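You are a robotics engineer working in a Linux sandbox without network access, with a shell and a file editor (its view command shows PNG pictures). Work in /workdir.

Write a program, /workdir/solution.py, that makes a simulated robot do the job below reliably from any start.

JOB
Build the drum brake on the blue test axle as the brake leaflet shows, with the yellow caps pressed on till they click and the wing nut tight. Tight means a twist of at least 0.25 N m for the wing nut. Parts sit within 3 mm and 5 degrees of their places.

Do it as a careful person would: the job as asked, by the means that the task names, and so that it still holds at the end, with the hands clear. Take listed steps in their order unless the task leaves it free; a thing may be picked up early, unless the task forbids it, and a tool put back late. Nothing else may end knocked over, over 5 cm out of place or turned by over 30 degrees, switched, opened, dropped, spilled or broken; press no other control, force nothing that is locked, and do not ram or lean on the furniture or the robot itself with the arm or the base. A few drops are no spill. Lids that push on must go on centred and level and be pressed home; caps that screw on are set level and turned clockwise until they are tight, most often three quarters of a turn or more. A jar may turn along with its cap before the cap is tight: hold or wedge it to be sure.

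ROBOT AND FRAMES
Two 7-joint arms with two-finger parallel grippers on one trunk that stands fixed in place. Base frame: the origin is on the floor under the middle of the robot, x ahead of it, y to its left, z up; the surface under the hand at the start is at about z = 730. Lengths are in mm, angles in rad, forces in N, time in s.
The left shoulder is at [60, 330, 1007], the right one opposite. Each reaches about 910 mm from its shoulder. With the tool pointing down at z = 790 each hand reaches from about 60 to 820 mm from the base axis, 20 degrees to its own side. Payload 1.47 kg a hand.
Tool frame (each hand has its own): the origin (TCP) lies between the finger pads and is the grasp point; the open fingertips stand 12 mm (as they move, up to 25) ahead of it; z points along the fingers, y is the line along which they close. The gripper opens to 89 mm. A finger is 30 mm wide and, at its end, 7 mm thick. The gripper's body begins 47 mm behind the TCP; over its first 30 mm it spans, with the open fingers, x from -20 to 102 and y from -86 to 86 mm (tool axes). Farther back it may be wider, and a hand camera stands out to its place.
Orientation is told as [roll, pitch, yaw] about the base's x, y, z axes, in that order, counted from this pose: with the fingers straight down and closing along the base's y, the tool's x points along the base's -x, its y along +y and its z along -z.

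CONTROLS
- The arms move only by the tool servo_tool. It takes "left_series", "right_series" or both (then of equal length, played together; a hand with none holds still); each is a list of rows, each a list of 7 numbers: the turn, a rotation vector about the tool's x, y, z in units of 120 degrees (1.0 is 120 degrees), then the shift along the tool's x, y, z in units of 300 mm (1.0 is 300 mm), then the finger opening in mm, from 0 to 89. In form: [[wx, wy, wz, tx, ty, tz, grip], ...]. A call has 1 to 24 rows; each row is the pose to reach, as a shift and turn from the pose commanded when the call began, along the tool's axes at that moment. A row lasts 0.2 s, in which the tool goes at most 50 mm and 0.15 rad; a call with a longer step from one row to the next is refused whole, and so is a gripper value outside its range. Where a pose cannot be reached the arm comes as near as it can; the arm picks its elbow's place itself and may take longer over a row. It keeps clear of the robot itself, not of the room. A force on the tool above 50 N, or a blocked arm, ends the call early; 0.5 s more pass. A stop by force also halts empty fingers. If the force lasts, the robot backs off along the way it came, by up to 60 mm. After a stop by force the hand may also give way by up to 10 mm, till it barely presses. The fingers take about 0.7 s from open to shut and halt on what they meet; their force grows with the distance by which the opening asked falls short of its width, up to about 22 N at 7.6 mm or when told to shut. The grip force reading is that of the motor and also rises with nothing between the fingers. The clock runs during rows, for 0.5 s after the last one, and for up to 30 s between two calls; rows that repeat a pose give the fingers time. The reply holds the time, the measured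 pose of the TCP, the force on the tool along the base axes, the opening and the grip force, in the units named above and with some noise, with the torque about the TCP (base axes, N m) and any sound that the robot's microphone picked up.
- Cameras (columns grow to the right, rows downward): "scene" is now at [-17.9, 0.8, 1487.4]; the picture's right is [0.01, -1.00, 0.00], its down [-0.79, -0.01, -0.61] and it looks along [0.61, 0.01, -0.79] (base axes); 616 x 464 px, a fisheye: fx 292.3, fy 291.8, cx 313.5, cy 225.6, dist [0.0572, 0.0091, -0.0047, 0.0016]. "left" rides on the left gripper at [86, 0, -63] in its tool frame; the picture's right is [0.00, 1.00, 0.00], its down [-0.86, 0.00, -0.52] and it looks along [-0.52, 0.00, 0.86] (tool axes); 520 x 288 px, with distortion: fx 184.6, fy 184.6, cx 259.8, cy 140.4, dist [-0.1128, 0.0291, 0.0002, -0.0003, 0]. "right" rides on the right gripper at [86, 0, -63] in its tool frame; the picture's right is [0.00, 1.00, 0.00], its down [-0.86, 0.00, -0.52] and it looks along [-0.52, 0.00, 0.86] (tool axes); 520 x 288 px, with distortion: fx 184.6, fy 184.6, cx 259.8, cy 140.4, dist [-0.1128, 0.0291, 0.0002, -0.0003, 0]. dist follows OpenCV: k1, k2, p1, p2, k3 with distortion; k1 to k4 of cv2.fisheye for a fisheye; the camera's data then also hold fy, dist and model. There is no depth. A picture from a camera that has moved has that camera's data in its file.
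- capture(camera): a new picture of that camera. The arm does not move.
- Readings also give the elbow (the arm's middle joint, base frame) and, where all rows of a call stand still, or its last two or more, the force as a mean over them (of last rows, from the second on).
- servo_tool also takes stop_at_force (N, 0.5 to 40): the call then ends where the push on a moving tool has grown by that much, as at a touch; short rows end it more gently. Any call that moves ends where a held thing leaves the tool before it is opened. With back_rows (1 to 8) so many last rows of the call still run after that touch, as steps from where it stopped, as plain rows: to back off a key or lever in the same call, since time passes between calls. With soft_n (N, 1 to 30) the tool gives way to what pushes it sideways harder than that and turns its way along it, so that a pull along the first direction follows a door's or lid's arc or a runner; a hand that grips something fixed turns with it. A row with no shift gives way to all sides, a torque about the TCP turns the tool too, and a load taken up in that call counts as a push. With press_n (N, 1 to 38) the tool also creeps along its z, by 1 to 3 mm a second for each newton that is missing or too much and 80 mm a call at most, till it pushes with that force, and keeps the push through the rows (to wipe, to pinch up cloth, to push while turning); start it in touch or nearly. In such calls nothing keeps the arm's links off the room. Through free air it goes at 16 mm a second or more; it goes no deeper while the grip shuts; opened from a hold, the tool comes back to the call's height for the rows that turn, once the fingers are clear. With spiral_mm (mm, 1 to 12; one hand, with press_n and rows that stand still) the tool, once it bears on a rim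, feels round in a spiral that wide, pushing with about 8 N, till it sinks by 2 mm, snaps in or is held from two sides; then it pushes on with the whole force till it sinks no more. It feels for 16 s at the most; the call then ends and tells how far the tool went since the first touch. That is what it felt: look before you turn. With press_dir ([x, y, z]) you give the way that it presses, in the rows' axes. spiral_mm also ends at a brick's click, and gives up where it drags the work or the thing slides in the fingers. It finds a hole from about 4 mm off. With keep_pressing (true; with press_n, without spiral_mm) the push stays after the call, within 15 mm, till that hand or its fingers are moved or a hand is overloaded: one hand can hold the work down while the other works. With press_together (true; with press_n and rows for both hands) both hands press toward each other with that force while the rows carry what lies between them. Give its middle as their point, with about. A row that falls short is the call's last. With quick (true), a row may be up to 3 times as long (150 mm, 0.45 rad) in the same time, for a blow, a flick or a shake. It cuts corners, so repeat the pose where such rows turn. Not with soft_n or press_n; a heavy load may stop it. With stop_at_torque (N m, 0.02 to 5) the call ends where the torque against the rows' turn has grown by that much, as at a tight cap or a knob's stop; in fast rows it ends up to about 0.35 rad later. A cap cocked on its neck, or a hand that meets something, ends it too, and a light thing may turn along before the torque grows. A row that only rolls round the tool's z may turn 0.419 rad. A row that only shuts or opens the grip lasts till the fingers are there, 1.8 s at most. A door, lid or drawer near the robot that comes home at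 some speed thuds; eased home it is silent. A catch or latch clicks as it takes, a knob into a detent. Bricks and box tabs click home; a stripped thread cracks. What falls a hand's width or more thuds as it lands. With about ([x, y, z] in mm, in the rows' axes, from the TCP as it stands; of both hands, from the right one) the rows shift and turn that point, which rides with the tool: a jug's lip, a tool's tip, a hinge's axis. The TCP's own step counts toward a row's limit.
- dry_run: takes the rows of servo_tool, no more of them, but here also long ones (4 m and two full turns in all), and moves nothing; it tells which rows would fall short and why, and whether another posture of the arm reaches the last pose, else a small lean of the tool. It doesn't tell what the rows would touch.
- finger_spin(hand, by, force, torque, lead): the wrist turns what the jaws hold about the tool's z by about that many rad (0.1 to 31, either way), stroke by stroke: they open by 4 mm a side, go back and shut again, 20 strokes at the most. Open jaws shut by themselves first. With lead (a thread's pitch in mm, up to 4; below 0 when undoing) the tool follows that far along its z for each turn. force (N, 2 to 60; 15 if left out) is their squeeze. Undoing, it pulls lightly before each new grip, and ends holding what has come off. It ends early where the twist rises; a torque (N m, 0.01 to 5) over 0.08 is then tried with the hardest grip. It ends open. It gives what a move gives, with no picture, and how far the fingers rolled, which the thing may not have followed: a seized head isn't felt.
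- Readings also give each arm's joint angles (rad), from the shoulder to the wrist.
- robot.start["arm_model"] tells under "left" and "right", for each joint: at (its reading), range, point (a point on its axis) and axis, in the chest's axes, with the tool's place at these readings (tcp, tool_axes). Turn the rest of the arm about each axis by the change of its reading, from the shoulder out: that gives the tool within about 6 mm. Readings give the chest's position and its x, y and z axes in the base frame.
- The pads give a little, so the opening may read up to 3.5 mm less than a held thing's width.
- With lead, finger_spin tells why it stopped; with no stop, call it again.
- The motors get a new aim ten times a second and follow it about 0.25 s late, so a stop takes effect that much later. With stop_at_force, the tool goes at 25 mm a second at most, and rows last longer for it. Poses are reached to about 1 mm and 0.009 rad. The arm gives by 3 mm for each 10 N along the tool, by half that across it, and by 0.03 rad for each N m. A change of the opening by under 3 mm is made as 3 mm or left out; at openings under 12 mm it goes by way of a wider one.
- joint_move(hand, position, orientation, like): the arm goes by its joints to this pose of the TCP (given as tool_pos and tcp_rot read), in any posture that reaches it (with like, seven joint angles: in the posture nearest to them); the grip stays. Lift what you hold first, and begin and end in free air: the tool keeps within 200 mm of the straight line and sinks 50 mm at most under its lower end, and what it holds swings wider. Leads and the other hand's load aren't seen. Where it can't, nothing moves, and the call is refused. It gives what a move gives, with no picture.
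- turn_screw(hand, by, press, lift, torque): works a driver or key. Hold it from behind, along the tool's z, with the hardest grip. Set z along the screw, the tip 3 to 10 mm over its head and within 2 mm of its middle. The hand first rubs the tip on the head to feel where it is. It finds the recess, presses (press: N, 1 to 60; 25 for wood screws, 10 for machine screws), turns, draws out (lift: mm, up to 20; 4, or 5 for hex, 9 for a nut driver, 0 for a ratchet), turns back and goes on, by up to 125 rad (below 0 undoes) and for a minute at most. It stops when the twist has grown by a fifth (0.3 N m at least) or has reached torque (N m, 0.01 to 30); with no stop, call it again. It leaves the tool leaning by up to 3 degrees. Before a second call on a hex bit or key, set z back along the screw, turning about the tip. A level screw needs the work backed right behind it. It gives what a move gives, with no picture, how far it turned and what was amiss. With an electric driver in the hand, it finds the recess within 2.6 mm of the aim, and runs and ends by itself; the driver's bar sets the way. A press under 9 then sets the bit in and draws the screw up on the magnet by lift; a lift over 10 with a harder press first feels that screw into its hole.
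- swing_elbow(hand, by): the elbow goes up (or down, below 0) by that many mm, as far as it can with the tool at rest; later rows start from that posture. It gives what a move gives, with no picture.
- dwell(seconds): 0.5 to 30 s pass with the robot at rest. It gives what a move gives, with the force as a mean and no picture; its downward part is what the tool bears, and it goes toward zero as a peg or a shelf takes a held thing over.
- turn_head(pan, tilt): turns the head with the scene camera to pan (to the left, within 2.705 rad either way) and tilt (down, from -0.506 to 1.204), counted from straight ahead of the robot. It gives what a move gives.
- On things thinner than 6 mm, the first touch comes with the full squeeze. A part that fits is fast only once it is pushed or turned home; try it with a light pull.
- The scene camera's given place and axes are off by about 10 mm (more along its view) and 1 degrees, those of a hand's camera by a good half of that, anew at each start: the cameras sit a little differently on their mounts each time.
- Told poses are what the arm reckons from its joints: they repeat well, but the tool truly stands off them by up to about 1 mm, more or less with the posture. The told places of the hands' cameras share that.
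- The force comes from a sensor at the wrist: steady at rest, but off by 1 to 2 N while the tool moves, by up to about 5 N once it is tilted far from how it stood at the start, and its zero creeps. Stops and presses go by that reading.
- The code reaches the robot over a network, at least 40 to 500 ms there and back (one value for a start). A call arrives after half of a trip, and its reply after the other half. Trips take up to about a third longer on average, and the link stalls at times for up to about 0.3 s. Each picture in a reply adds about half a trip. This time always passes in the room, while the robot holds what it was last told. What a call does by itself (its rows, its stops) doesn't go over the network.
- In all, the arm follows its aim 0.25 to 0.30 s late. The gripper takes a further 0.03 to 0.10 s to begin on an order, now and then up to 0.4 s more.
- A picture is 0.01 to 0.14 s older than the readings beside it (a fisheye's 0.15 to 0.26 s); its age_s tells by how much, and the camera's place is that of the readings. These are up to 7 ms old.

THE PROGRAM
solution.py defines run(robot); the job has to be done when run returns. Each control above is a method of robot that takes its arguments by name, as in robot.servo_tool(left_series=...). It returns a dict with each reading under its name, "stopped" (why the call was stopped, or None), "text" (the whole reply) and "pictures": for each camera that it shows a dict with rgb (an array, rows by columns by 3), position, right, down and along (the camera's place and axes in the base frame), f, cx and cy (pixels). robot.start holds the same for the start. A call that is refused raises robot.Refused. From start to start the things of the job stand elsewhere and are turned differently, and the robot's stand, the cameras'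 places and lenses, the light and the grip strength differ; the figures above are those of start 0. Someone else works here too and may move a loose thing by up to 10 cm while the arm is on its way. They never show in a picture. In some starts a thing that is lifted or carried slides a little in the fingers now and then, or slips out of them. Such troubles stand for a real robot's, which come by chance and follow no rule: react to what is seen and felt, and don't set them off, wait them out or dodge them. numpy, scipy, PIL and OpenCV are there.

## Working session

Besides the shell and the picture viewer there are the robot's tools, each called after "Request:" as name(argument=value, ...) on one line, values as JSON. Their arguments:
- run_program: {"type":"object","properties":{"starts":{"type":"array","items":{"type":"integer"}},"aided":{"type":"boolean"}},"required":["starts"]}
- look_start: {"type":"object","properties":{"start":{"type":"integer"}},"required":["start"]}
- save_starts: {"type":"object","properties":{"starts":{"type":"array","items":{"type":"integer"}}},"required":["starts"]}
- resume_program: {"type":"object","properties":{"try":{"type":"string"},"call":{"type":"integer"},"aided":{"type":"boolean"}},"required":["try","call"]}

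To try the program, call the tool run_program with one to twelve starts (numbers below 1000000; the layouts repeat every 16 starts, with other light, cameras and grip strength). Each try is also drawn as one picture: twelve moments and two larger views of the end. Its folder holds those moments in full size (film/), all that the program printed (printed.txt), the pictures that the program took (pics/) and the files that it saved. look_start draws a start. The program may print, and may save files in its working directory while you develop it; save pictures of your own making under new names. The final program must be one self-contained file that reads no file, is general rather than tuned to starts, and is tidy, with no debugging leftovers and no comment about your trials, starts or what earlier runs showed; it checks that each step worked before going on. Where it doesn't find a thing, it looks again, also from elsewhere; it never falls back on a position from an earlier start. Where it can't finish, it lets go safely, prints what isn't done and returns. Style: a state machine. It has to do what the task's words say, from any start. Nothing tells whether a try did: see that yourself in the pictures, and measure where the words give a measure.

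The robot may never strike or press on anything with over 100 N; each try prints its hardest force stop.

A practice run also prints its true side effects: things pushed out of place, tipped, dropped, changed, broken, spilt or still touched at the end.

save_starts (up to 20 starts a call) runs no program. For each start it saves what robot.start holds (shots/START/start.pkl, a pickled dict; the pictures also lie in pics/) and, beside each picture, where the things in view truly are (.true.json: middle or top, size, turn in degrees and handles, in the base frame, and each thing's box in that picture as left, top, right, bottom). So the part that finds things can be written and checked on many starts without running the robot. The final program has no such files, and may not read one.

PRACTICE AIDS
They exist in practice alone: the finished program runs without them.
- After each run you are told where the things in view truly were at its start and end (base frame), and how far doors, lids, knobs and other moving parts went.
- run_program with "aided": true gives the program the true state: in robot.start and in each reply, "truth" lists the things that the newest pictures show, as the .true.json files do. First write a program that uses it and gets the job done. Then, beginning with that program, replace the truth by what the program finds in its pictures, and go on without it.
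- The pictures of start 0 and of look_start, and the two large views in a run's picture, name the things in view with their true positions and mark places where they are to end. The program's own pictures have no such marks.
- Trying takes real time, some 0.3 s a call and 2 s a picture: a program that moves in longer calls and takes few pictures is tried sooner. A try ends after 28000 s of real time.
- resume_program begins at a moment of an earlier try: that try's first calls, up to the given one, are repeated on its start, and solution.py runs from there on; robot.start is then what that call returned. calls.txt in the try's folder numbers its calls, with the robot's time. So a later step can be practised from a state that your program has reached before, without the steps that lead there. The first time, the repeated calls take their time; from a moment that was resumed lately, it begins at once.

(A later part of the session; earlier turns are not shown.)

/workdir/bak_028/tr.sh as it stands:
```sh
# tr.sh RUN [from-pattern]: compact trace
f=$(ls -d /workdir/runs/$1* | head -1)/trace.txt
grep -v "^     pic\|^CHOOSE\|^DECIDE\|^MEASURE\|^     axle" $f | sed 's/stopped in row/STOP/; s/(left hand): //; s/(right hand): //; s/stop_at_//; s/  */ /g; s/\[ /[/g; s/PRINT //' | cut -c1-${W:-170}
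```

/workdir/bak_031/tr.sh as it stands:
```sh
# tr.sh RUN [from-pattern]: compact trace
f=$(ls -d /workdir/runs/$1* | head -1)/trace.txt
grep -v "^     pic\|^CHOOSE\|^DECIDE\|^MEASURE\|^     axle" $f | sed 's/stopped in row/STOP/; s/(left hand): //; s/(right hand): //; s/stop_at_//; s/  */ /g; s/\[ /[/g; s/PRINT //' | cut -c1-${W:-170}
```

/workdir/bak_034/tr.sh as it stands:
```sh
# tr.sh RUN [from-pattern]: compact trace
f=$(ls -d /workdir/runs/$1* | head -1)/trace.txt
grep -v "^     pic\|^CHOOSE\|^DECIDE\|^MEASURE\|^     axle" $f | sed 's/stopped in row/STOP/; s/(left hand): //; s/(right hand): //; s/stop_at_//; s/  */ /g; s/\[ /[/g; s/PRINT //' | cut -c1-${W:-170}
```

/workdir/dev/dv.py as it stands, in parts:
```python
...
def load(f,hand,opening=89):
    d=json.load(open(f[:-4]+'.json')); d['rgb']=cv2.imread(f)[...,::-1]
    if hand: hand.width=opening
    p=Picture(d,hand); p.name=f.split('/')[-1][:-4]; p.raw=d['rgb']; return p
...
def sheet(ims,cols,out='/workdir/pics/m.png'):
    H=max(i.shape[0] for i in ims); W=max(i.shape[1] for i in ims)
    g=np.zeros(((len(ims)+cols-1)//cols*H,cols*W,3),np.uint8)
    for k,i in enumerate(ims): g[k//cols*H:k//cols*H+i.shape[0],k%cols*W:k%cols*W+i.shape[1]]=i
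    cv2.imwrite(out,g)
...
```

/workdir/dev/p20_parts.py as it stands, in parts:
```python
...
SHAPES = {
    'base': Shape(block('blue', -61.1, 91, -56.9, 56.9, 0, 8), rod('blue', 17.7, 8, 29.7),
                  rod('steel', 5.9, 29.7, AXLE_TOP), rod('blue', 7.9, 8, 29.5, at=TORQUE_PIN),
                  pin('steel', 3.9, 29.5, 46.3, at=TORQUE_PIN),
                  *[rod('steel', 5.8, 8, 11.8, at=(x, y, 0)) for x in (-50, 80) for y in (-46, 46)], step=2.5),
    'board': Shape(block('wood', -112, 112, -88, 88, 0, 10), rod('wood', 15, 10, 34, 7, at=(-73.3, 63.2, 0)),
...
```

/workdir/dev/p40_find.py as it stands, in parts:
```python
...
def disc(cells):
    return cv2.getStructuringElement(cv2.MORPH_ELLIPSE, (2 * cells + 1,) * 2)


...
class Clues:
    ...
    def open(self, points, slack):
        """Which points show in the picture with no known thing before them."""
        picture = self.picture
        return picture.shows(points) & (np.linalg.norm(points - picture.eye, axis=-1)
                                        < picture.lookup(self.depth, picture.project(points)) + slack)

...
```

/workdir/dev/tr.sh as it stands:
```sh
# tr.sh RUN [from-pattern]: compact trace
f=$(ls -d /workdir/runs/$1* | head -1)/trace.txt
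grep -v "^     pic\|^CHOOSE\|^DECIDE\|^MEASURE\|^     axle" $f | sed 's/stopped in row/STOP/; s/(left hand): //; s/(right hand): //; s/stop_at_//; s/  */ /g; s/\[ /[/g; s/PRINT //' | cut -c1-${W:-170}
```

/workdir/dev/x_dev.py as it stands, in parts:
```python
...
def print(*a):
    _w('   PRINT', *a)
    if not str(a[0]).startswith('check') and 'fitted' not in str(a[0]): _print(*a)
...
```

```bash
cd /workdir/dev && W=200 sh tr.sh 036_start322 | grep -v "^ cloud\|swing_elbow\|joint_move\|^ #\|^EXTRACT\|check audit\|near cam" | awk '/trailing shoe/{f=1} f' | head -130
```

```text
INSPECT #340 t476 cpu73 trailing shoe 
 near trailing shoe score 12684 match 0.78 moved 0.2 [237.3 4.6 730.4][0. 0. -169.5]
 plan right cost 0.64 w 9.7 open 23.7 15.7 fall 0.3 tool [-50.1 0. 39.9][0. 0. 90.] goal None
PICK #366 t513 cpu76 trailing shoe [0.73 0.16 0.04]
 held w 9.9 grasp err [0.3 0. -0.62 0. 0. 0. ]
INSERT #384 t533 cpu76 trailing shoe 
LOSE #386 t537 cpu76 trailing shoe 
 the trailing shoe slipped out
SEARCH #387 t538 cpu76 trailing shoe 
 check axle search trailing shoe (np.float64(4488.944892456462), np.float64(0.37677083790954724), array([414.24, 111.12, 760. ]))
SEARCH #411 t572 cpu171 trailing shoe 
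SEARCH #425 t623 cpu172 trailing shoe 
AUDIT #439 t643 cpu175 trailing shoe 
SEARCH #457 t675 cpu182 
INSPECT #537 t767 cpu197 trailing shoe 
 near trailing shoe score 4742 match 0.50 moved 2.0 [414.8 108.8 758. ][178.6 31.2 85.8]
 plan left cost 8.13 w 9.7 open 23.7 19.7 fall 0.0 tool [-52.8 3. -17.7][180. -67.5 -112. ] goal [311.6 164.4 768.6][-67.2 20.9 -175.6]
PICK #546 t795 cpu206 trailing shoe [0.08 0.04 0.55]
 held w 8.8 grasp err [0.15 0. 0.45 0. 0. 0. ]
SET_DOWN #587 t870 cpu206 trailing shoe 
 dry: left hand would fall short: row 11, 12 (row 11: joint 7 at its end (1 is at the shoulder); short by 21.0 mm and 0.297 rad; another posture of the arm reaches the last pose)
 set_down: out of reach
RECOVER #597 t882 cpu206 trailing shoe [-2.05 0.88 2.58]
 check held trailing shoe [0.25 432.38] 0 [0.28 0.28 0.29 0.24 0.32] [0.52 -0.12 0.1 0. 0.01 -0.06]
 dry: left hand would fall short: row 10, 11, 12 (row 10: joint 6, 7 at its end (1 is at the shoulder); short by 7.0 mm and 0.07 rad; another posture of the arm reaches the last pose)
AUDIT #614 t913 cpu207 trailing shoe 
INSPECT #626 t930 cpu212 trailing shoe 
 near trailing shoe score 6628 match 0.44 moved 105.1 [344.6 325.7 729. ][-0. -0. 99.5]
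 plan left cost 0.94 w 9.7 open 23.7 15.7 fall 0.3 tool [-50.1 0. 39.9][0. 0. 90.] goal None
PICK #646 t961 cpu216 trailing shoe [0.82 0.16 -0.05]
 pick: the fingers met something
RECOVER #663 t982 cpu216 trailing shoe [0.17 -0.12 0.01]
INSPECT #667 t989 cpu217 trailing shoe 
 near trailing shoe score 10924 match 0.84 moved 104.3 [344.4 330.9 752. ][-180. 0. 100.3]
 plan left cost 8.26 w 9.7 open 23.7 19.7 fall 0.0 tool [-49.3 19.2 -17.7][-180. -67.5 -130. ] goal [317.4 164.7 756.1][-61.2 41.2 -164.8]
PICK #676 t1002 cpu223 trailing shoe [-0.07 -0.42 0.22]
 held w 8.0 grasp err [-0.28 0. -0.16 0. 0. 0. ]
SET_DOWN #693 t1032 cpu223 trailing shoe 
 check held trailing shoe [0.49 326.61] 0 [0.52 0.41 0.37 0.43 0.44] [0.13 0.14 -0.5 -0. 0.01 0. ]
INSPECT #703 t1049 cpu224 trailing shoe 
 near trailing shoe score 9183 match 0.75 moved 91.3 [342.6 177.8 752.6][180. 0. 43.1]
 plan left cost 8.86 w 9.7 open 23.7 19.7 fall 0.0 tool [-22.6 -45.5 -22.8][180. 45. 144.] goal [341.9 182.2 780.4][-61.2 -41.2 -51.8]
PICK #713 t1064 cpu229 trailing shoe [1.41 -0.56 -0.86]
 held w 7.6 grasp err [0.01 0. 0.74 0. 0. 0. ]
SET_DOWN #732 t1095 cpu229 trailing shoe 
 check held trailing shoe [0.29 892.81] 0 [0.39 0.44 0.47 0.38 0.33] [1.26 0.51 -1.61 0. -0. 0.01]
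INSPECT #742 t1112 cpu230 trailing shoe 
 near trailing shoe score -3266 match 0.23 moved 0.9 [341.5 182. 779.9][-60.3 -40.7 -53.4]
SEARCH #751 t1126 cpu231 trailing shoe 
INSPECT #763 t1141 cpu232 trailing shoe 
 near trailing shoe score 10524 match 0.79 moved 103.2 [318.4 276.6 752.1][-180. 0. 91.7]
 plan left cost 8.14 w 9.7 open 23.7 19.7 fall 0.0 tool [-49.3 19.2 -17.7][-180. -67.5 -130. ] goal [314.4 203.8 756.1][-61.2 41.2 -173.4]
PICK #772 t1154 cpu237 trailing shoe [0.5 -0.51 -0.24]
 pick: out of reach
RECOVER #772 t1154 cpu237 trailing shoe [0.5 -0.51 -0.24]
INSPECT #776 t1165 cpu237 trailing shoe 
 near trailing shoe score 11300 match 0.83 moved 0.2 [318.4 276.6 751.9][-180. 0. 91.9]
 plan right cost 8.73 w 9.7 open 23.7 19.7 fall 0.0 tool [-49.3 19.2 -17.7][-180. -67.5 -130. ] goal [375.4 287.3 756.1][-61.2 41.2 36.8]
PICK #785 t1177 cpu241 trailing shoe [-0.35 -0.62 0.75]
 pick: out of reach
RECOVER #788 t1189 cpu241 trailing shoe [0.39 -0.93 -0.53]
INSPECT #790 t1192 cpu241 trailing shoe 
 near trailing shoe score 11262 match 0.84 moved 0.2 [318.3 276.6 752.1][-180. 0. 91.9]
 plan left cost 8.69 w 9.7 open 23.7 19.7 fall 0.0 tool [-49.3 19.2 -17.7][-180. -67.5 -130. ] goal [314.3 203.7 756.1][-61.2 41.2 -173.2]
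PICK #799 t1204 cpu244 trailing shoe [-0.17 -0.55 0.54]
 pick: out of reach
RECOVER #799 t1204 cpu244 trailing shoe [-0.17 -0.55 0.54]
INSPECT #804 t1218 cpu244 trailing shoe 
 near trailing shoe score 11161 match 0.83 moved 0.3 [318.5 276.6 752.1][-180. 0. 91.8]
 plan left cost 9.08 w 9.7 open 23.7 19.7 fall 0.0 tool [-43.3 26.6 -22.8][-180. 45. -112.] goal [304. 200.5 780.3][67.2 -20.9 152.9]
PICK #813 t1231 cpu247 trailing shoe [0.07 -0.5 0.28]
 held w 8.0 grasp err [-0.13 0. 0.26 0. 0. 0. ]
SET_DOWN #830 t1254 cpu247 trailing shoe 
 check held trailing shoe [0.38 888.61] 0 [0.61 0.6 0.51 0.47 0.35] [-0.3 -0.54 -0.7 0.01 -0.01 0. ]
INSPECT #839 t1270 cpu248 trailing shoe 
 near trailing shoe score -3636 match 0.21 moved 1.0 [304.4 201.5 779.5][67.6 -21.7 151.6]
SEARCH #848 t1284 cpu249 trailing shoe 
INSPECT #860 t1300 cpu250 trailing shoe 
 near trailing shoe score 10510 match 0.81 moved 103.5 [402.2 210.4 752.1][180. 0. 21.5]
 plan left cost 8.63 w 9.7 open 23.7 19.7 fall 1.1 tool [-43.2 -30.5 -17.7][180. -67.5 144. ] goal [357.7 150.4 758.1][61.2 41.2 -43.4]
PICK #869 t1313 cpu256 trailing shoe [0.65 -0.25 -0.28]
 held w 8.0 grasp err [-0.25 0. -0.11 0. 0. 0. ]
SET_DOWN #887 t1342 cpu257 trailing shoe 
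 check held trailing shoe [0.25 278.13] 0 [0.28 0.29 0.29 0.32 0.33] [0.86 0.12 0.21 -0. -0.02 0.02]
INSPECT #897 t1360 cpu257 trailing shoe 
 near trailing shoe score 6140 match 0.55 moved 110.0 [356. 143.3 729.3][-108.1 85.4 3.2]
 plan left cost 5.02 w 21.7 open 35.7 31.7 fall 0.0 tool [-73.1 0. 10.8][90. 0. -90.] goal [302.4 157.4 724.6][0. 34.4 79. ]
PICK #906 t1373 cpu260 trailing shoe [1.48 -0.6 -0.91]
 held w 19.6 grasp err [-0.27 0. -0.19 0. 0. 0. ]
SET_DOWN #929 t1402 cpu261 trailing shoe 
 check held trailing shoe [0.33 684.25] 0 [0.43 0.47 0.47 0.46 0.43] [-0. -0.45 -0.92 0. 0.03 0. ]
LOSE #935 t1411 cpu261 trailing shoe 
 the trailing shoe slipped out
SEARCH #936 t1413 cpu261 trailing shoe 
AUDIT #948 t1429 cpu263 trailing shoe 
INSPECT #966 t1456 cpu268 trailing shoe 
 near trailing shoe score 8947 match 0.57 moved 1.2 [296.9 215.6 730.8][-0. 0. 94.]
 plan right cost 1.20 w 9.7 open 23.7 15.7 fall 0.3 tool [-50.1 0. 39.9][0. 0. -90.] goal None
PICK #988 t1492 cpu270 trailing shoe [0.31 0.22 0.45]
 held w 9.9 grasp err [0.23 0. 0.58 0. 0. 0. ]
INSERT #1007 t1515 cpu270 trailing shoe 
 check held trailing shoe [0.38 960.04] 0 [0.42 0.27 0.24 0.32 0.34] [-0.02 -0.03 -0.23 0. -0.02 0.02]
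 insert: the part does not go on
RECOVER #1123 t1668 cpu271 trailing shoe [0.52 0.35 0.33]
 check held trailing shoe [0.33 927.11] 0 [0.43 0.25 0.25 0.27 0.34] [-0.12 0.66 1.03 -0.01 -0.01 0.01]
AUDIT #1137 t1692 cpu272 trailing shoe 
INSPECT #1149 t1707 cpu279 trailing shoe 
 near trailing shoe score 10517 match 0.78 moved 103.2 [334.3 186.4 751.9][-180. 0. 103.5]
 plan right cost 8.54 w 9.7 open 23.7 19.7 fall 0.0 tool [-52.8 3. -17.7][180. -67.5 -112. ] goal [322. 132.5 768.6][-67.2 20.9 14.5]
PICK #1161 t1735 cpu286 trailing shoe [-0.21 -0.39 0.82]
 pick: out of reach
RECOVER #1164 t1750 cpu286 trailing shoe [0.42 -0.94 -0.56]
INSPECT #1166 t1752 cpu286 trailing shoe 
 near trailing shoe score 10566 match 0.79 moved 0.4 [334.4 186.3 751.4][-180. 0. 103.5]
 plan left cost 8.73 w 9.7 open 23.7 19.7 fall 0.0 tool [-52.8 3. -17.7][180. -67.5 -112. ] goal [272. 153. 768.6][-67.2 20.9 164.5]
PICK #1175 t1766 cpu291 trailing shoe [0.29 -0.27 0.28]
 pick: out of reach
RECOVER #1175 t1766 cpu291 trailing shoe [0.29 -0.27 0.28]
INSPECT #1181 t1782 cpu291 trailing shoe 
 near trailing shoe score 10551 match 0.79 moved 0.3 [334.3 186.2 751.6][-180. 0. 103.5]
 plan left cost 9.34 w 9.7 open 23.7 19.7 fall 0.0 tool [-50.1 -13. -20.7][180. -56.2 -90. ] goal [319.3 117.7 776.2][-68.8 0. -16.5]
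PICK #1191 t1797 cpu295 trailing shoe [0.41 -0.27 0.16]
 pick: out of reach
RECOVER #1191 t1797 cpu295 trailing shoe [0.41 -0.27 0.16]
INSPECT #1197 t1814 cpu296 trailing shoe 
 near trailing shoe score 10674 match 0.80 moved 0.2 [334.4 186.2 751.8][-180. 0. 103.5]
 plan right cost 9.09 w 9.7 open 23.7 19.7 fall 0.0 tool [-52.8 3. -17.7][180. -67.5 -112. ] goal [322. 132.5 768.6][-67.2 20.9 14.5]
PICK #1206 t1827 cpu300 trailing shoe [-0.41 -0.47 1.01]
 pick: out of reach
RECOVER #1209 t1840 cpu301 trailing shoe [0.42 -0.94 -0.54]
```

```bash
cd /workdir/dev; grep -n "fingertip\|def finger_boxes\|BODY_BOXES" -A6 p30_camera.py | head -70; for r in /workdir/runs/03[3-6]*; do echo $(basename $r) $(grep "slipped" $r/trace.txt | sed 's/.*the //; s/ slipped out//' | tr '\n' ','); done
```

```text
13:def fingertip(opening):
14:    """How far the fingertips stand ahead of the TCP."""
15-    return math.sqrt(55 ** 2 - (opening / 2 - 9) ** 2) - 29.9
16-
17-
18:def finger_boxes(opening):
19:    tip, pad = fingertip(opening), opening / 2
20-    layers = ((15, 0, 6.5, 0, 8), (16, 0, 13.3, 8, 41), (16, 0, 20, 41, 48), (16, 0, 27, 48, 55),
21-              (18, -5, 34, 55, 58), (18, -5, 41, 58, 75))
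22-    return np.array([[(-x, min(side * (pad + y0), side * (pad + y1)), tip - z1),
23-                      (x, max(side * (pad + y0), side * (pad + y1)), tip - z0)]
24-                     for x, y0, y1, z0, z1 in layers for side in (-1, 1)])
25-
--
27:BODY_BOXES = np.array([[(-24, -52, -77), (30, 52, -46.5)], [(30, -24, -110), (104, 24, -62)],
28-                       [(-54, -55, -150), (70, 55, -77)], [(-85, -85, -300), (85, 85, -150)],
29-                       [(-121, -121, -300), (121, 121, -235)]], float)
30-
31-
32-def box_corners(boxes):
33-    return np.stack([boxes[:, [i, j, k], [0, 1, 2]] for i in (0, 1) for j in (0, 1) for k in (0, 1)], 1)
033_start280
034_start288
034_start289
034_start291
034_start293
034_start297
034_start298 drum,
034_start299
034_start302
035_start306
035_start307
035_start308
035_start311
035_start312
035_start313
035_start314
035_start315
036_start322 trailing shoe,trailing shoe,
036_start324 plate,
036_start326
036_start328
036_start329
036_start332
036_start333 trailing shoe,trailing shoe,trailing shoe,
036_start335 leading shoe,
```

```bash
cd /workdir/dev && cp -r /workdir/dev/p*.py /tmp/ && mkdir -p bak_036 && cp p*.py x_dev.py bak_036/ && for k in plate "leading shoe" "trailing shoe" drum; do echo "$k cloud:" $(grep -h "^     cloud" /workdir/runs/03[4-6]*/trace.txt | grep "\] $k " | sed "s/.*\] $k [-0-9]* \([0-9.]*\).*/\1/" | sort | tr '\n' ' '); echo "$k near:" $(grep -h "^     near $k" /workdir/runs/03[4-6]*/trace.txt | sed "s/.*match \([0-9.]*\).*/\1/" | sort | tr '\n' ' '); done; grep -h "cloud\|near cam\|near sleeve" /workdir/runs/036_start332/trace.txt | head -40 | cut -c1-200
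```

```text
plate cloud: 0.10 0.20 0.22 0.49 0.63 0.65 0.67 0.68 0.69 0.72 0.73 0.73 0.73 0.74 0.74 0.75 0.75 0.75 0.76 0.76 0.77 0.77 0.78 0.78 0.79 0.80 0.80 0.82
plate near: 0.57 0.58 0.59 0.65 0.66 0.66 0.67 0.67 0.73 0.74 0.75 0.75 0.75 0.75 0.75 0.76 0.76 0.76 0.76 0.76 0.76 0.76 0.76 0.76 0.76 0.76 0.77 0.77 0.77 0.77 0.77 0.77 0.77 0.77 0.77 0.78 0.78 0.78 0.79 0.79 0.79 0.79 0.79 0.79 0.79 0.79 0.80 0.80 0.81 0.81 0.82 0.82 0.82 0.82 0.82 0.82 0.82 0.82 0.82 0.82 0.83 0.83 0.83 0.83 0.84 0.84 0.84 0.84 0.84 0.85 0.85 0.86 0.86 0.86 0.86 0.88 0.88
leading shoe cloud: 0.22 0.27 0.29 0.65 0.68 0.71 0.71 0.73 0.73 0.74 0.75 0.75 0.77 0.77 0.78 0.79 0.79 0.82 0.82 0.82 0.82 0.82 0.83 0.83 0.84 0.85 0.87 0.87 0.87
leading shoe near: 0.73 0.73 0.73 0.75 0.75 0.75 0.75 0.76 0.76 0.76 0.76 0.77 0.77 0.77 0.77 0.77 0.77 0.78 0.78 0.78 0.78 0.78 0.79 0.79 0.79 0.79 0.79 0.79 0.80 0.80 0.80 0.80 0.80 0.80 0.80 0.80 0.81 0.81 0.81 0.81 0.82 0.82 0.83 0.83 0.83 0.84 0.84 0.86
trailing shoe cloud: 0.10 0.27 0.30 0.32 0.43 0.44 0.63 0.64 0.64 0.64 0.66 0.66 0.67 0.68 0.72 0.73 0.74 0.74 0.76 0.76 0.77 0.77 0.78 0.78 0.78 0.79 0.79 0.80 0.82 0.82 0.82 0.82 0.83 0.83 0.84 0.84 0.84 0.86 0.87
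trailing shoe near: 0.07 0.14 0.14 0.21 0.21 0.23 0.44 0.50 0.51 0.53 0.55 0.55 0.55 0.55 0.56 0.57 0.57 0.58 0.59 0.59 0.61 0.63 0.64 0.65 0.65 0.68 0.74 0.75 0.75 0.75 0.76 0.76 0.76 0.77 0.77 0.77 0.78 0.78 0.78 0.78 0.78 0.79 0.79 0.79 0.79 0.79 0.79 0.79 0.79 0.79 0.80 0.80 0.80 0.80 0.80 0.80 0.80 0.81 0.81 0.81 0.81 0.81 0.81 0.81 0.82 0.82 0.82 0.82 0.83 0.83 0.83 0.83 0.83 0.83 0.83 0.83 0.84 0.84 0.84 0.84 0.84 0.84 0.84 0.85 0.85 0.85 0.85 0.85 0.85 0.86 0.88
drum cloud: 0.68 0.71 0.72 0.73 0.74 0.75 0.75 0.75 0.75 0.75 0.76 0.76 0.77 0.77 0.77 0.77 0.78 0.78 0.78 0.78 0.78 0.79 0.79 0.79 0.79 0.80
drum near: 0.15 0.68 0.70 0.72 0.73 0.73 0.74 0.74 0.74 0.74 0.74 0.74 0.75 0.75 0.75 0.75 0.76 0.76 0.76 0.76 0.76 0.77 0.77 0.77 0.77 0.77 0.77 0.77 0.78 0.78 0.78 0.78 0.79 0.79 0.79 0.79 0.79 0.79 0.79 0.79 0.80 0.80 0.80 0.80 0.80 0.81 0.82 0.82 0.82 0.83 0.83 0.83 0.83 0.84
     cloud 9550 [440. 231. 749.] plate 42202 0.82 [435.9 236.1 729.9][   0.    -0.  -107.4]
     cloud 5390 [608. 166. 751.] drum 18432 0.68 [608.2 170.  730.6][ 0.   0.  14.2]
     cloud 1950 [ 469. -204.  748.] trailing shoe 11590 0.77; leading shoe 8606 0.58 [ 496.4 -189.7  731.4][-0.   0.  28.7]
     cloud 1706 [ 454. -343.  749.] leading shoe 11504 0.71; trailing shoe 8600 0.60 [ 471.1 -319.4  729.3][  -0.    -0.  -131.4]
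     cloud 344 [430. -66. 740.] spring 2475 0.74; spring 2449 0.73 [428.3 -67.  734.4][  -0.     0.  -130.4]
     cloud 300 [ 549. -191.  747.] spring 2012 0.62; spring 2007 0.61 [ 548.5 -194.7  744.3][  0.   -0.  100.7]
     cloud 235 [ 623. -131.  751.] washer 1507 0.68 [ 623.2 -132.   749. ][0. 0. 0.]
     cloud 225 [393.  17. 752.] cam 1142 0.54; cam 1119 0.51; nut 687 0.43 [406.6  18.2 770.4][172.2  35.6  -9.2]
     cloud 180 [ 563. -371.  743.] cap 885 0.80; cap 828 0.58; washer 189 0.39 [ 563.  -372.3  729.6][-0.   0.  -0.2]
     cloud 178 [ 628. -196.  752.] link 1246 0.70; cam 714 0.33; sleeve 536 0.38 [ 629.3 -194.5  747.3][ 0. -0. 95.]
     cloud 144 [573. -46. 751.] nut 1882 0.62; nut 884 0.47; cam 786 0.42 [572.8 -46.4 737. ][  0.   -0.  121.6]
     cloud 127 [664. -22. 740.] cap 518 0.45; cap 486 0.42; washer -208 0.33 [667.9 -23.  729. ][-0.   0.  -0.4]
     cloud 114 [720.  28. 753.] cam 1073 0.61; sleeve 329 0.42; cam 275 0.40 [717.8  27.5 733. ][ 0.  -0.  93.9]
     cloud 740 [604. 179. 748.] sleeve 216 0.23 [649.3 183.8 760.9][ -16.4   72.4 -100.9]
     cloud 114 [720.  28. 753.] sleeve 329 0.42; sleeve -53 0.31 [727.3  26.8 732.4][ -3.8 -17.9   3.6]
     near cam score 1004 match 0.49 moved 45.8 [391.6  11.5 732.5][ 17.2  -0.6 140.4]
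     near cam score 1107 match 0.52 moved 9.9 [389.7   9.7 732.7][-12.6  15.1   9.8]
     near cam score 1007 match 0.52 moved 1.1 [389.1   9.2 732.6][-13.  16.  10.]
     near cam score 1072 match 0.50 moved 17.5 [382.9   9.4 731.7][ 7.9 15.5 75.5]
     near cam score 1079 match 0.48 moved 15.5 [386.4   6.2 730.2][ 10.5   6.7 141.2]
     near cam score 1128 match 0.50 moved 14.9 [387.3   9.4 729.2][-1.4  1.8 37.3]
     near cam score 969 match 0.45 moved 15.9 [388.6   5.2 732.3][  7.5  10.8 130. ]
     near cam score 980 match 0.44 moved 1.3 [389.7   5.3 731.1][  6.5  11.4 131.7]
     near cam score 973 match 0.43 moved 0.6 [390.2   5.2 731.1][  6.3  12.  132.5]
     near cam score 993 match 0.43 moved 0.4 [390.5   5.4 731.2][  6.   12.  133.4]
     near cam score 934 match 0.46 moved 20.2 [390.9   8.4 731.9][ 0.   0.  50.6]
     near cam score 882 match 0.43 moved 1.1 [391.4   8.9 730.1][ 0.   0.  48.7]
     near cam score 1047 match 0.47 moved 7.6 [391.6   3.6 730.5][-10.1   5.4  26. ]
     near cam score 970 match 0.46 moved 1.3 [390.8   4.2 730.9][-8.1  6.2 28.5]
     near cam score 1130 match 0.48 moved 14.0 [386.9   2.5 731. ][ 17.1   1.2 140.3]
     near cam score 1055 match 0.55 moved 45.4 [395.9  13.9 772.9][-169.    26.4   85.8]
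     near cam score 1027 match 0.49 moved 45.8 [392.4  11.1 731.9][-11.3  -3.2 166.9]
     near cam score 1114 match 0.47 moved 11.9 [392.8   0.5 730.5][ 11.4   5.7 154.5]
     near cam score 1069 match 0.52 moved 16.1 [389.6  -3.  733.1][-2.6 16.4 39.4]
     near cam score 1012 match 0.50 moved 1.4 [388.8  -1.8 731.4][-1.2 15.6 39.7]
     near cam score 957 match 0.49 moved 46.7 [389.3   8.1 773. ][177.8  24.4  87.5]
     near cam score 896 match 0.45 moved 6.9 [391.8  10.1 772.4][177.2  32.1  73.7]
     near cam score 903 match 0.42 moved 45.7 [390.2   0.4 729.7][  0.   -0.  118.2]
     near cam score 1145 match 0.48 moved 11.2 [390.5  -6.  730.7][ 13.2   2.3 172.1]
     near cam score 984 match 0.52 moved 8.7 [383.6  -1.3 732.2][ -3.6  10.6 -13. ]
```

```bash
cd /workdir/dev && cat t26.py t27.py; ls -la /tmp/ortho.pkl
```

```text
from dv import *
runs=sorted(glob.glob('/workdir/runs/03[456]_start*'))
out={}
for d in runs:
    run=d.split('/')[-1]
    St=pickle.load(open(d+'/states.pkl','rb'))['states']; c=[s for s in St if s['state']=='choose'][0]
    S,H,P,g=session(run,c['call'])
    pts=at_height(g.xy,TABLE); cols=[]
    for p in P:
        shown=p.shows(pts)&(unit(p.eye-pts)[...,2]>0.6)
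        col=p.lookup(p.colours(),p.project(pts)).astype(np.float16); col[~shown]=np.nan; cols.append(col)
    out[run]=(np.array(cols),g.table,g.heights,c['axle'])
pickle.dump(out,open('/tmp/ortho.pkl','wb'))
from dv import *
import warnings; warnings.simplefilter('ignore')
O=pickle.load(open('/tmp/ortho.pkl','rb')); ims=[]
for run,(cols,table,h,A) in O.items():
    c=cols.astype(np.float32); seen=np.isfinite(c[...,0]).sum(0)
    wood=(np.hypot(c[...,0]-0.02,c[...,1])<0.11)&(c[...,2]>-0.9); fr=wood.sum(0)/np.maximum(seen,1)
    m=np.nanmedian(c,0)
    fl=m[40:150,18:34].reshape(-1,3); tb=m[30:150,39:44].reshape(-1,3)
    print(run,'floor',np.nanmedian(fl,0),'frac %.2f max %.2f'%(fr[40:150,18:34].mean(),np.percentile(fr[40:150,18:34],95)),'table',np.nanmedian(tb,0),'frac %.2f'%np.median(fr[30:150,39:44]))
    if run[-3:] in ('326','335','297','315'):
        ims.append(cv2.resize(cv2.applyColorMap((fr*255).astype(np.uint8)[::-1,::-1],cv2.COLORMAP_JET),None,fx=1.6,fy=1.6))
        ims.append(cv2.resize(cv2.applyColorMap(np.ascontiguousarray(np.clip(np.nan_to_num(m[...,2],nan=-2)*128+192,0,255).astype(np.uint8)[::-1,::-1]),cv2.COLORMAP_JET),None,fx=1.6,fy=1.6))
sheet(ims[0::2]+ims[1::2],4)
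-rw-r--r-- 1 agent agent 249705052 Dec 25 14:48 /tmp/ortho.pkl
```

```bash
cd /workdir/dev && cat > t28.py <<'E'
from dv import *
import warnings; warnings.simplefilter('ignore')
print({k:round(v.radius,1) for k,v in SHAPES.items()})
O=pickle.load(open('/tmp/ortho.pkl','rb')); ims=[]
for run,(cols,table,h,A) in O.items():
    c=cols.astype(np.float32); seen=np.isfinite(c[...,0]).sum(0)
    plain=((np.hypot(c[...,0]-0.02,c[...,1])<0.11)&(c[...,2]>-0.9)).sum(0)
    sure=cv2.morphologyEx((plain>0.8*seen).astype(np.uint8),cv2.MORPH_OPEN,disc(2))
    labels=ndimage.label(sure)[0]; sizes=np.bincount(labels[sure>0]); top=sizes[labels]>0.2*sizes.max()
    top&=np.outer(*[n>0.15*n.max() for n in (top.sum(1),top.sum(0))])
    new=cv2.fillConvexPoly(np.zeros_like(sure),cv2.convexHull(np.argwhere(top)[:,::-1].astype(np.int32)),1)>0
    def ext(t): 
        w=np.argwhere(t); return (w.min(0)*4-[340,540]).tolist()+(w.max(0)*4-[340,540]).tolist()
    print(run,ext(table),ext(new),table.sum(),new.sum())
    im=np.dstack([table*120,new*120,top*255]).astype(np.uint8)[::-1,::-1]; ims.append(np.ascontiguousarray(im))
sheet(ims,6)
E
timeout 200 python3 t28.py
```

```text
{'base': 109.3, 'board': 143.4, 'plate': 78.9, 'cam': 24.3, 'leading shoe': 56.7, 'trailing shoe': 56.7, 'spring': 39.5, 'link': 21.5, 'cap': 9.4, 'sleeve': 17.7, 'drum': 67.2, 'washer': 14.9, 'nut': 25.8}
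034_start288 [-232, -388, 412, 540] [-228, -388, 408, 540] 37500 36690
034_start289 [-232, -388, 408, 540] [-228, -388, 408, 540] 37440 37276
034_start291 [-232, -392, 420, 540] [-228, -388, 420, 540] 37896 37514
034_start293 [-232, -388, 420, 540] [-228, -388, 420, 540] 38095 37922
034_start297 [-228, -388, 420, 540] [-228, -388, 420, 540] 37959 37959
034_start298 [-232, -392, 420, 540] [-228, -388, 420, 540] 38097 37804
034_start299 [-232, -388, 416, 540] [-228, -388, 412, 540] 37356 37076
034_start302 [-232, -388, 420, 540] [-228, -388, 416, 540] 38000 37694
035_start306 [-228, -388, 420, 540] [-228, -388, 420, 540] 37925 36516
035_start307 [-232, -388, 416, 540] [-228, -388, 412, 540] 37818 37256
035_start308 [-228, -388, 416, 540] [-228, -388, 412, 540] 37562 37453
035_start311 [-232, -388, 420, 540] [-228, -388, 416, 540] 37664 37447
035_start312 [-232, -388, 420, 540] [-228, -388, 420, 540] 37869 37663
035_start313 [-232, -388, 420, 540] [-228, -388, 416, 540] 38091 37742
035_start314 [-232, -392, 420, 540] [-228, -388, 416, 540] 38071 37589
035_start315 [-232, -392, 412, 540] [-228, -388, 408, 540] 37596 36887
036_start322 [-232, -388, 420, 540] [-228, -388, 408, 540] 38026 35461
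036_start324 [-232, -388, 420, 540] [-228, -388, 416, 540] 38034 37719
036_start326 [-252, -468, 420, 540] [-228, -388, 412, 540] 40460 37162
036_start328 [-232, -388, 416, 540] [-228, -388, 416, 540] 37925 37722
036_start329 [-232, -388, 416, 540] [-228, -388, 412, 540] 37757 37491
036_start332 [-232, -392, 416, 540] [-228, -388, 412, 540] 37786 37406
036_start333 [-232, -388, 420, 540] [-228, -388, 420, 540] 37948 37767
036_start335 [-232, -388, 416, 540] [-228, -388, 412, 540] 37699 37450
```

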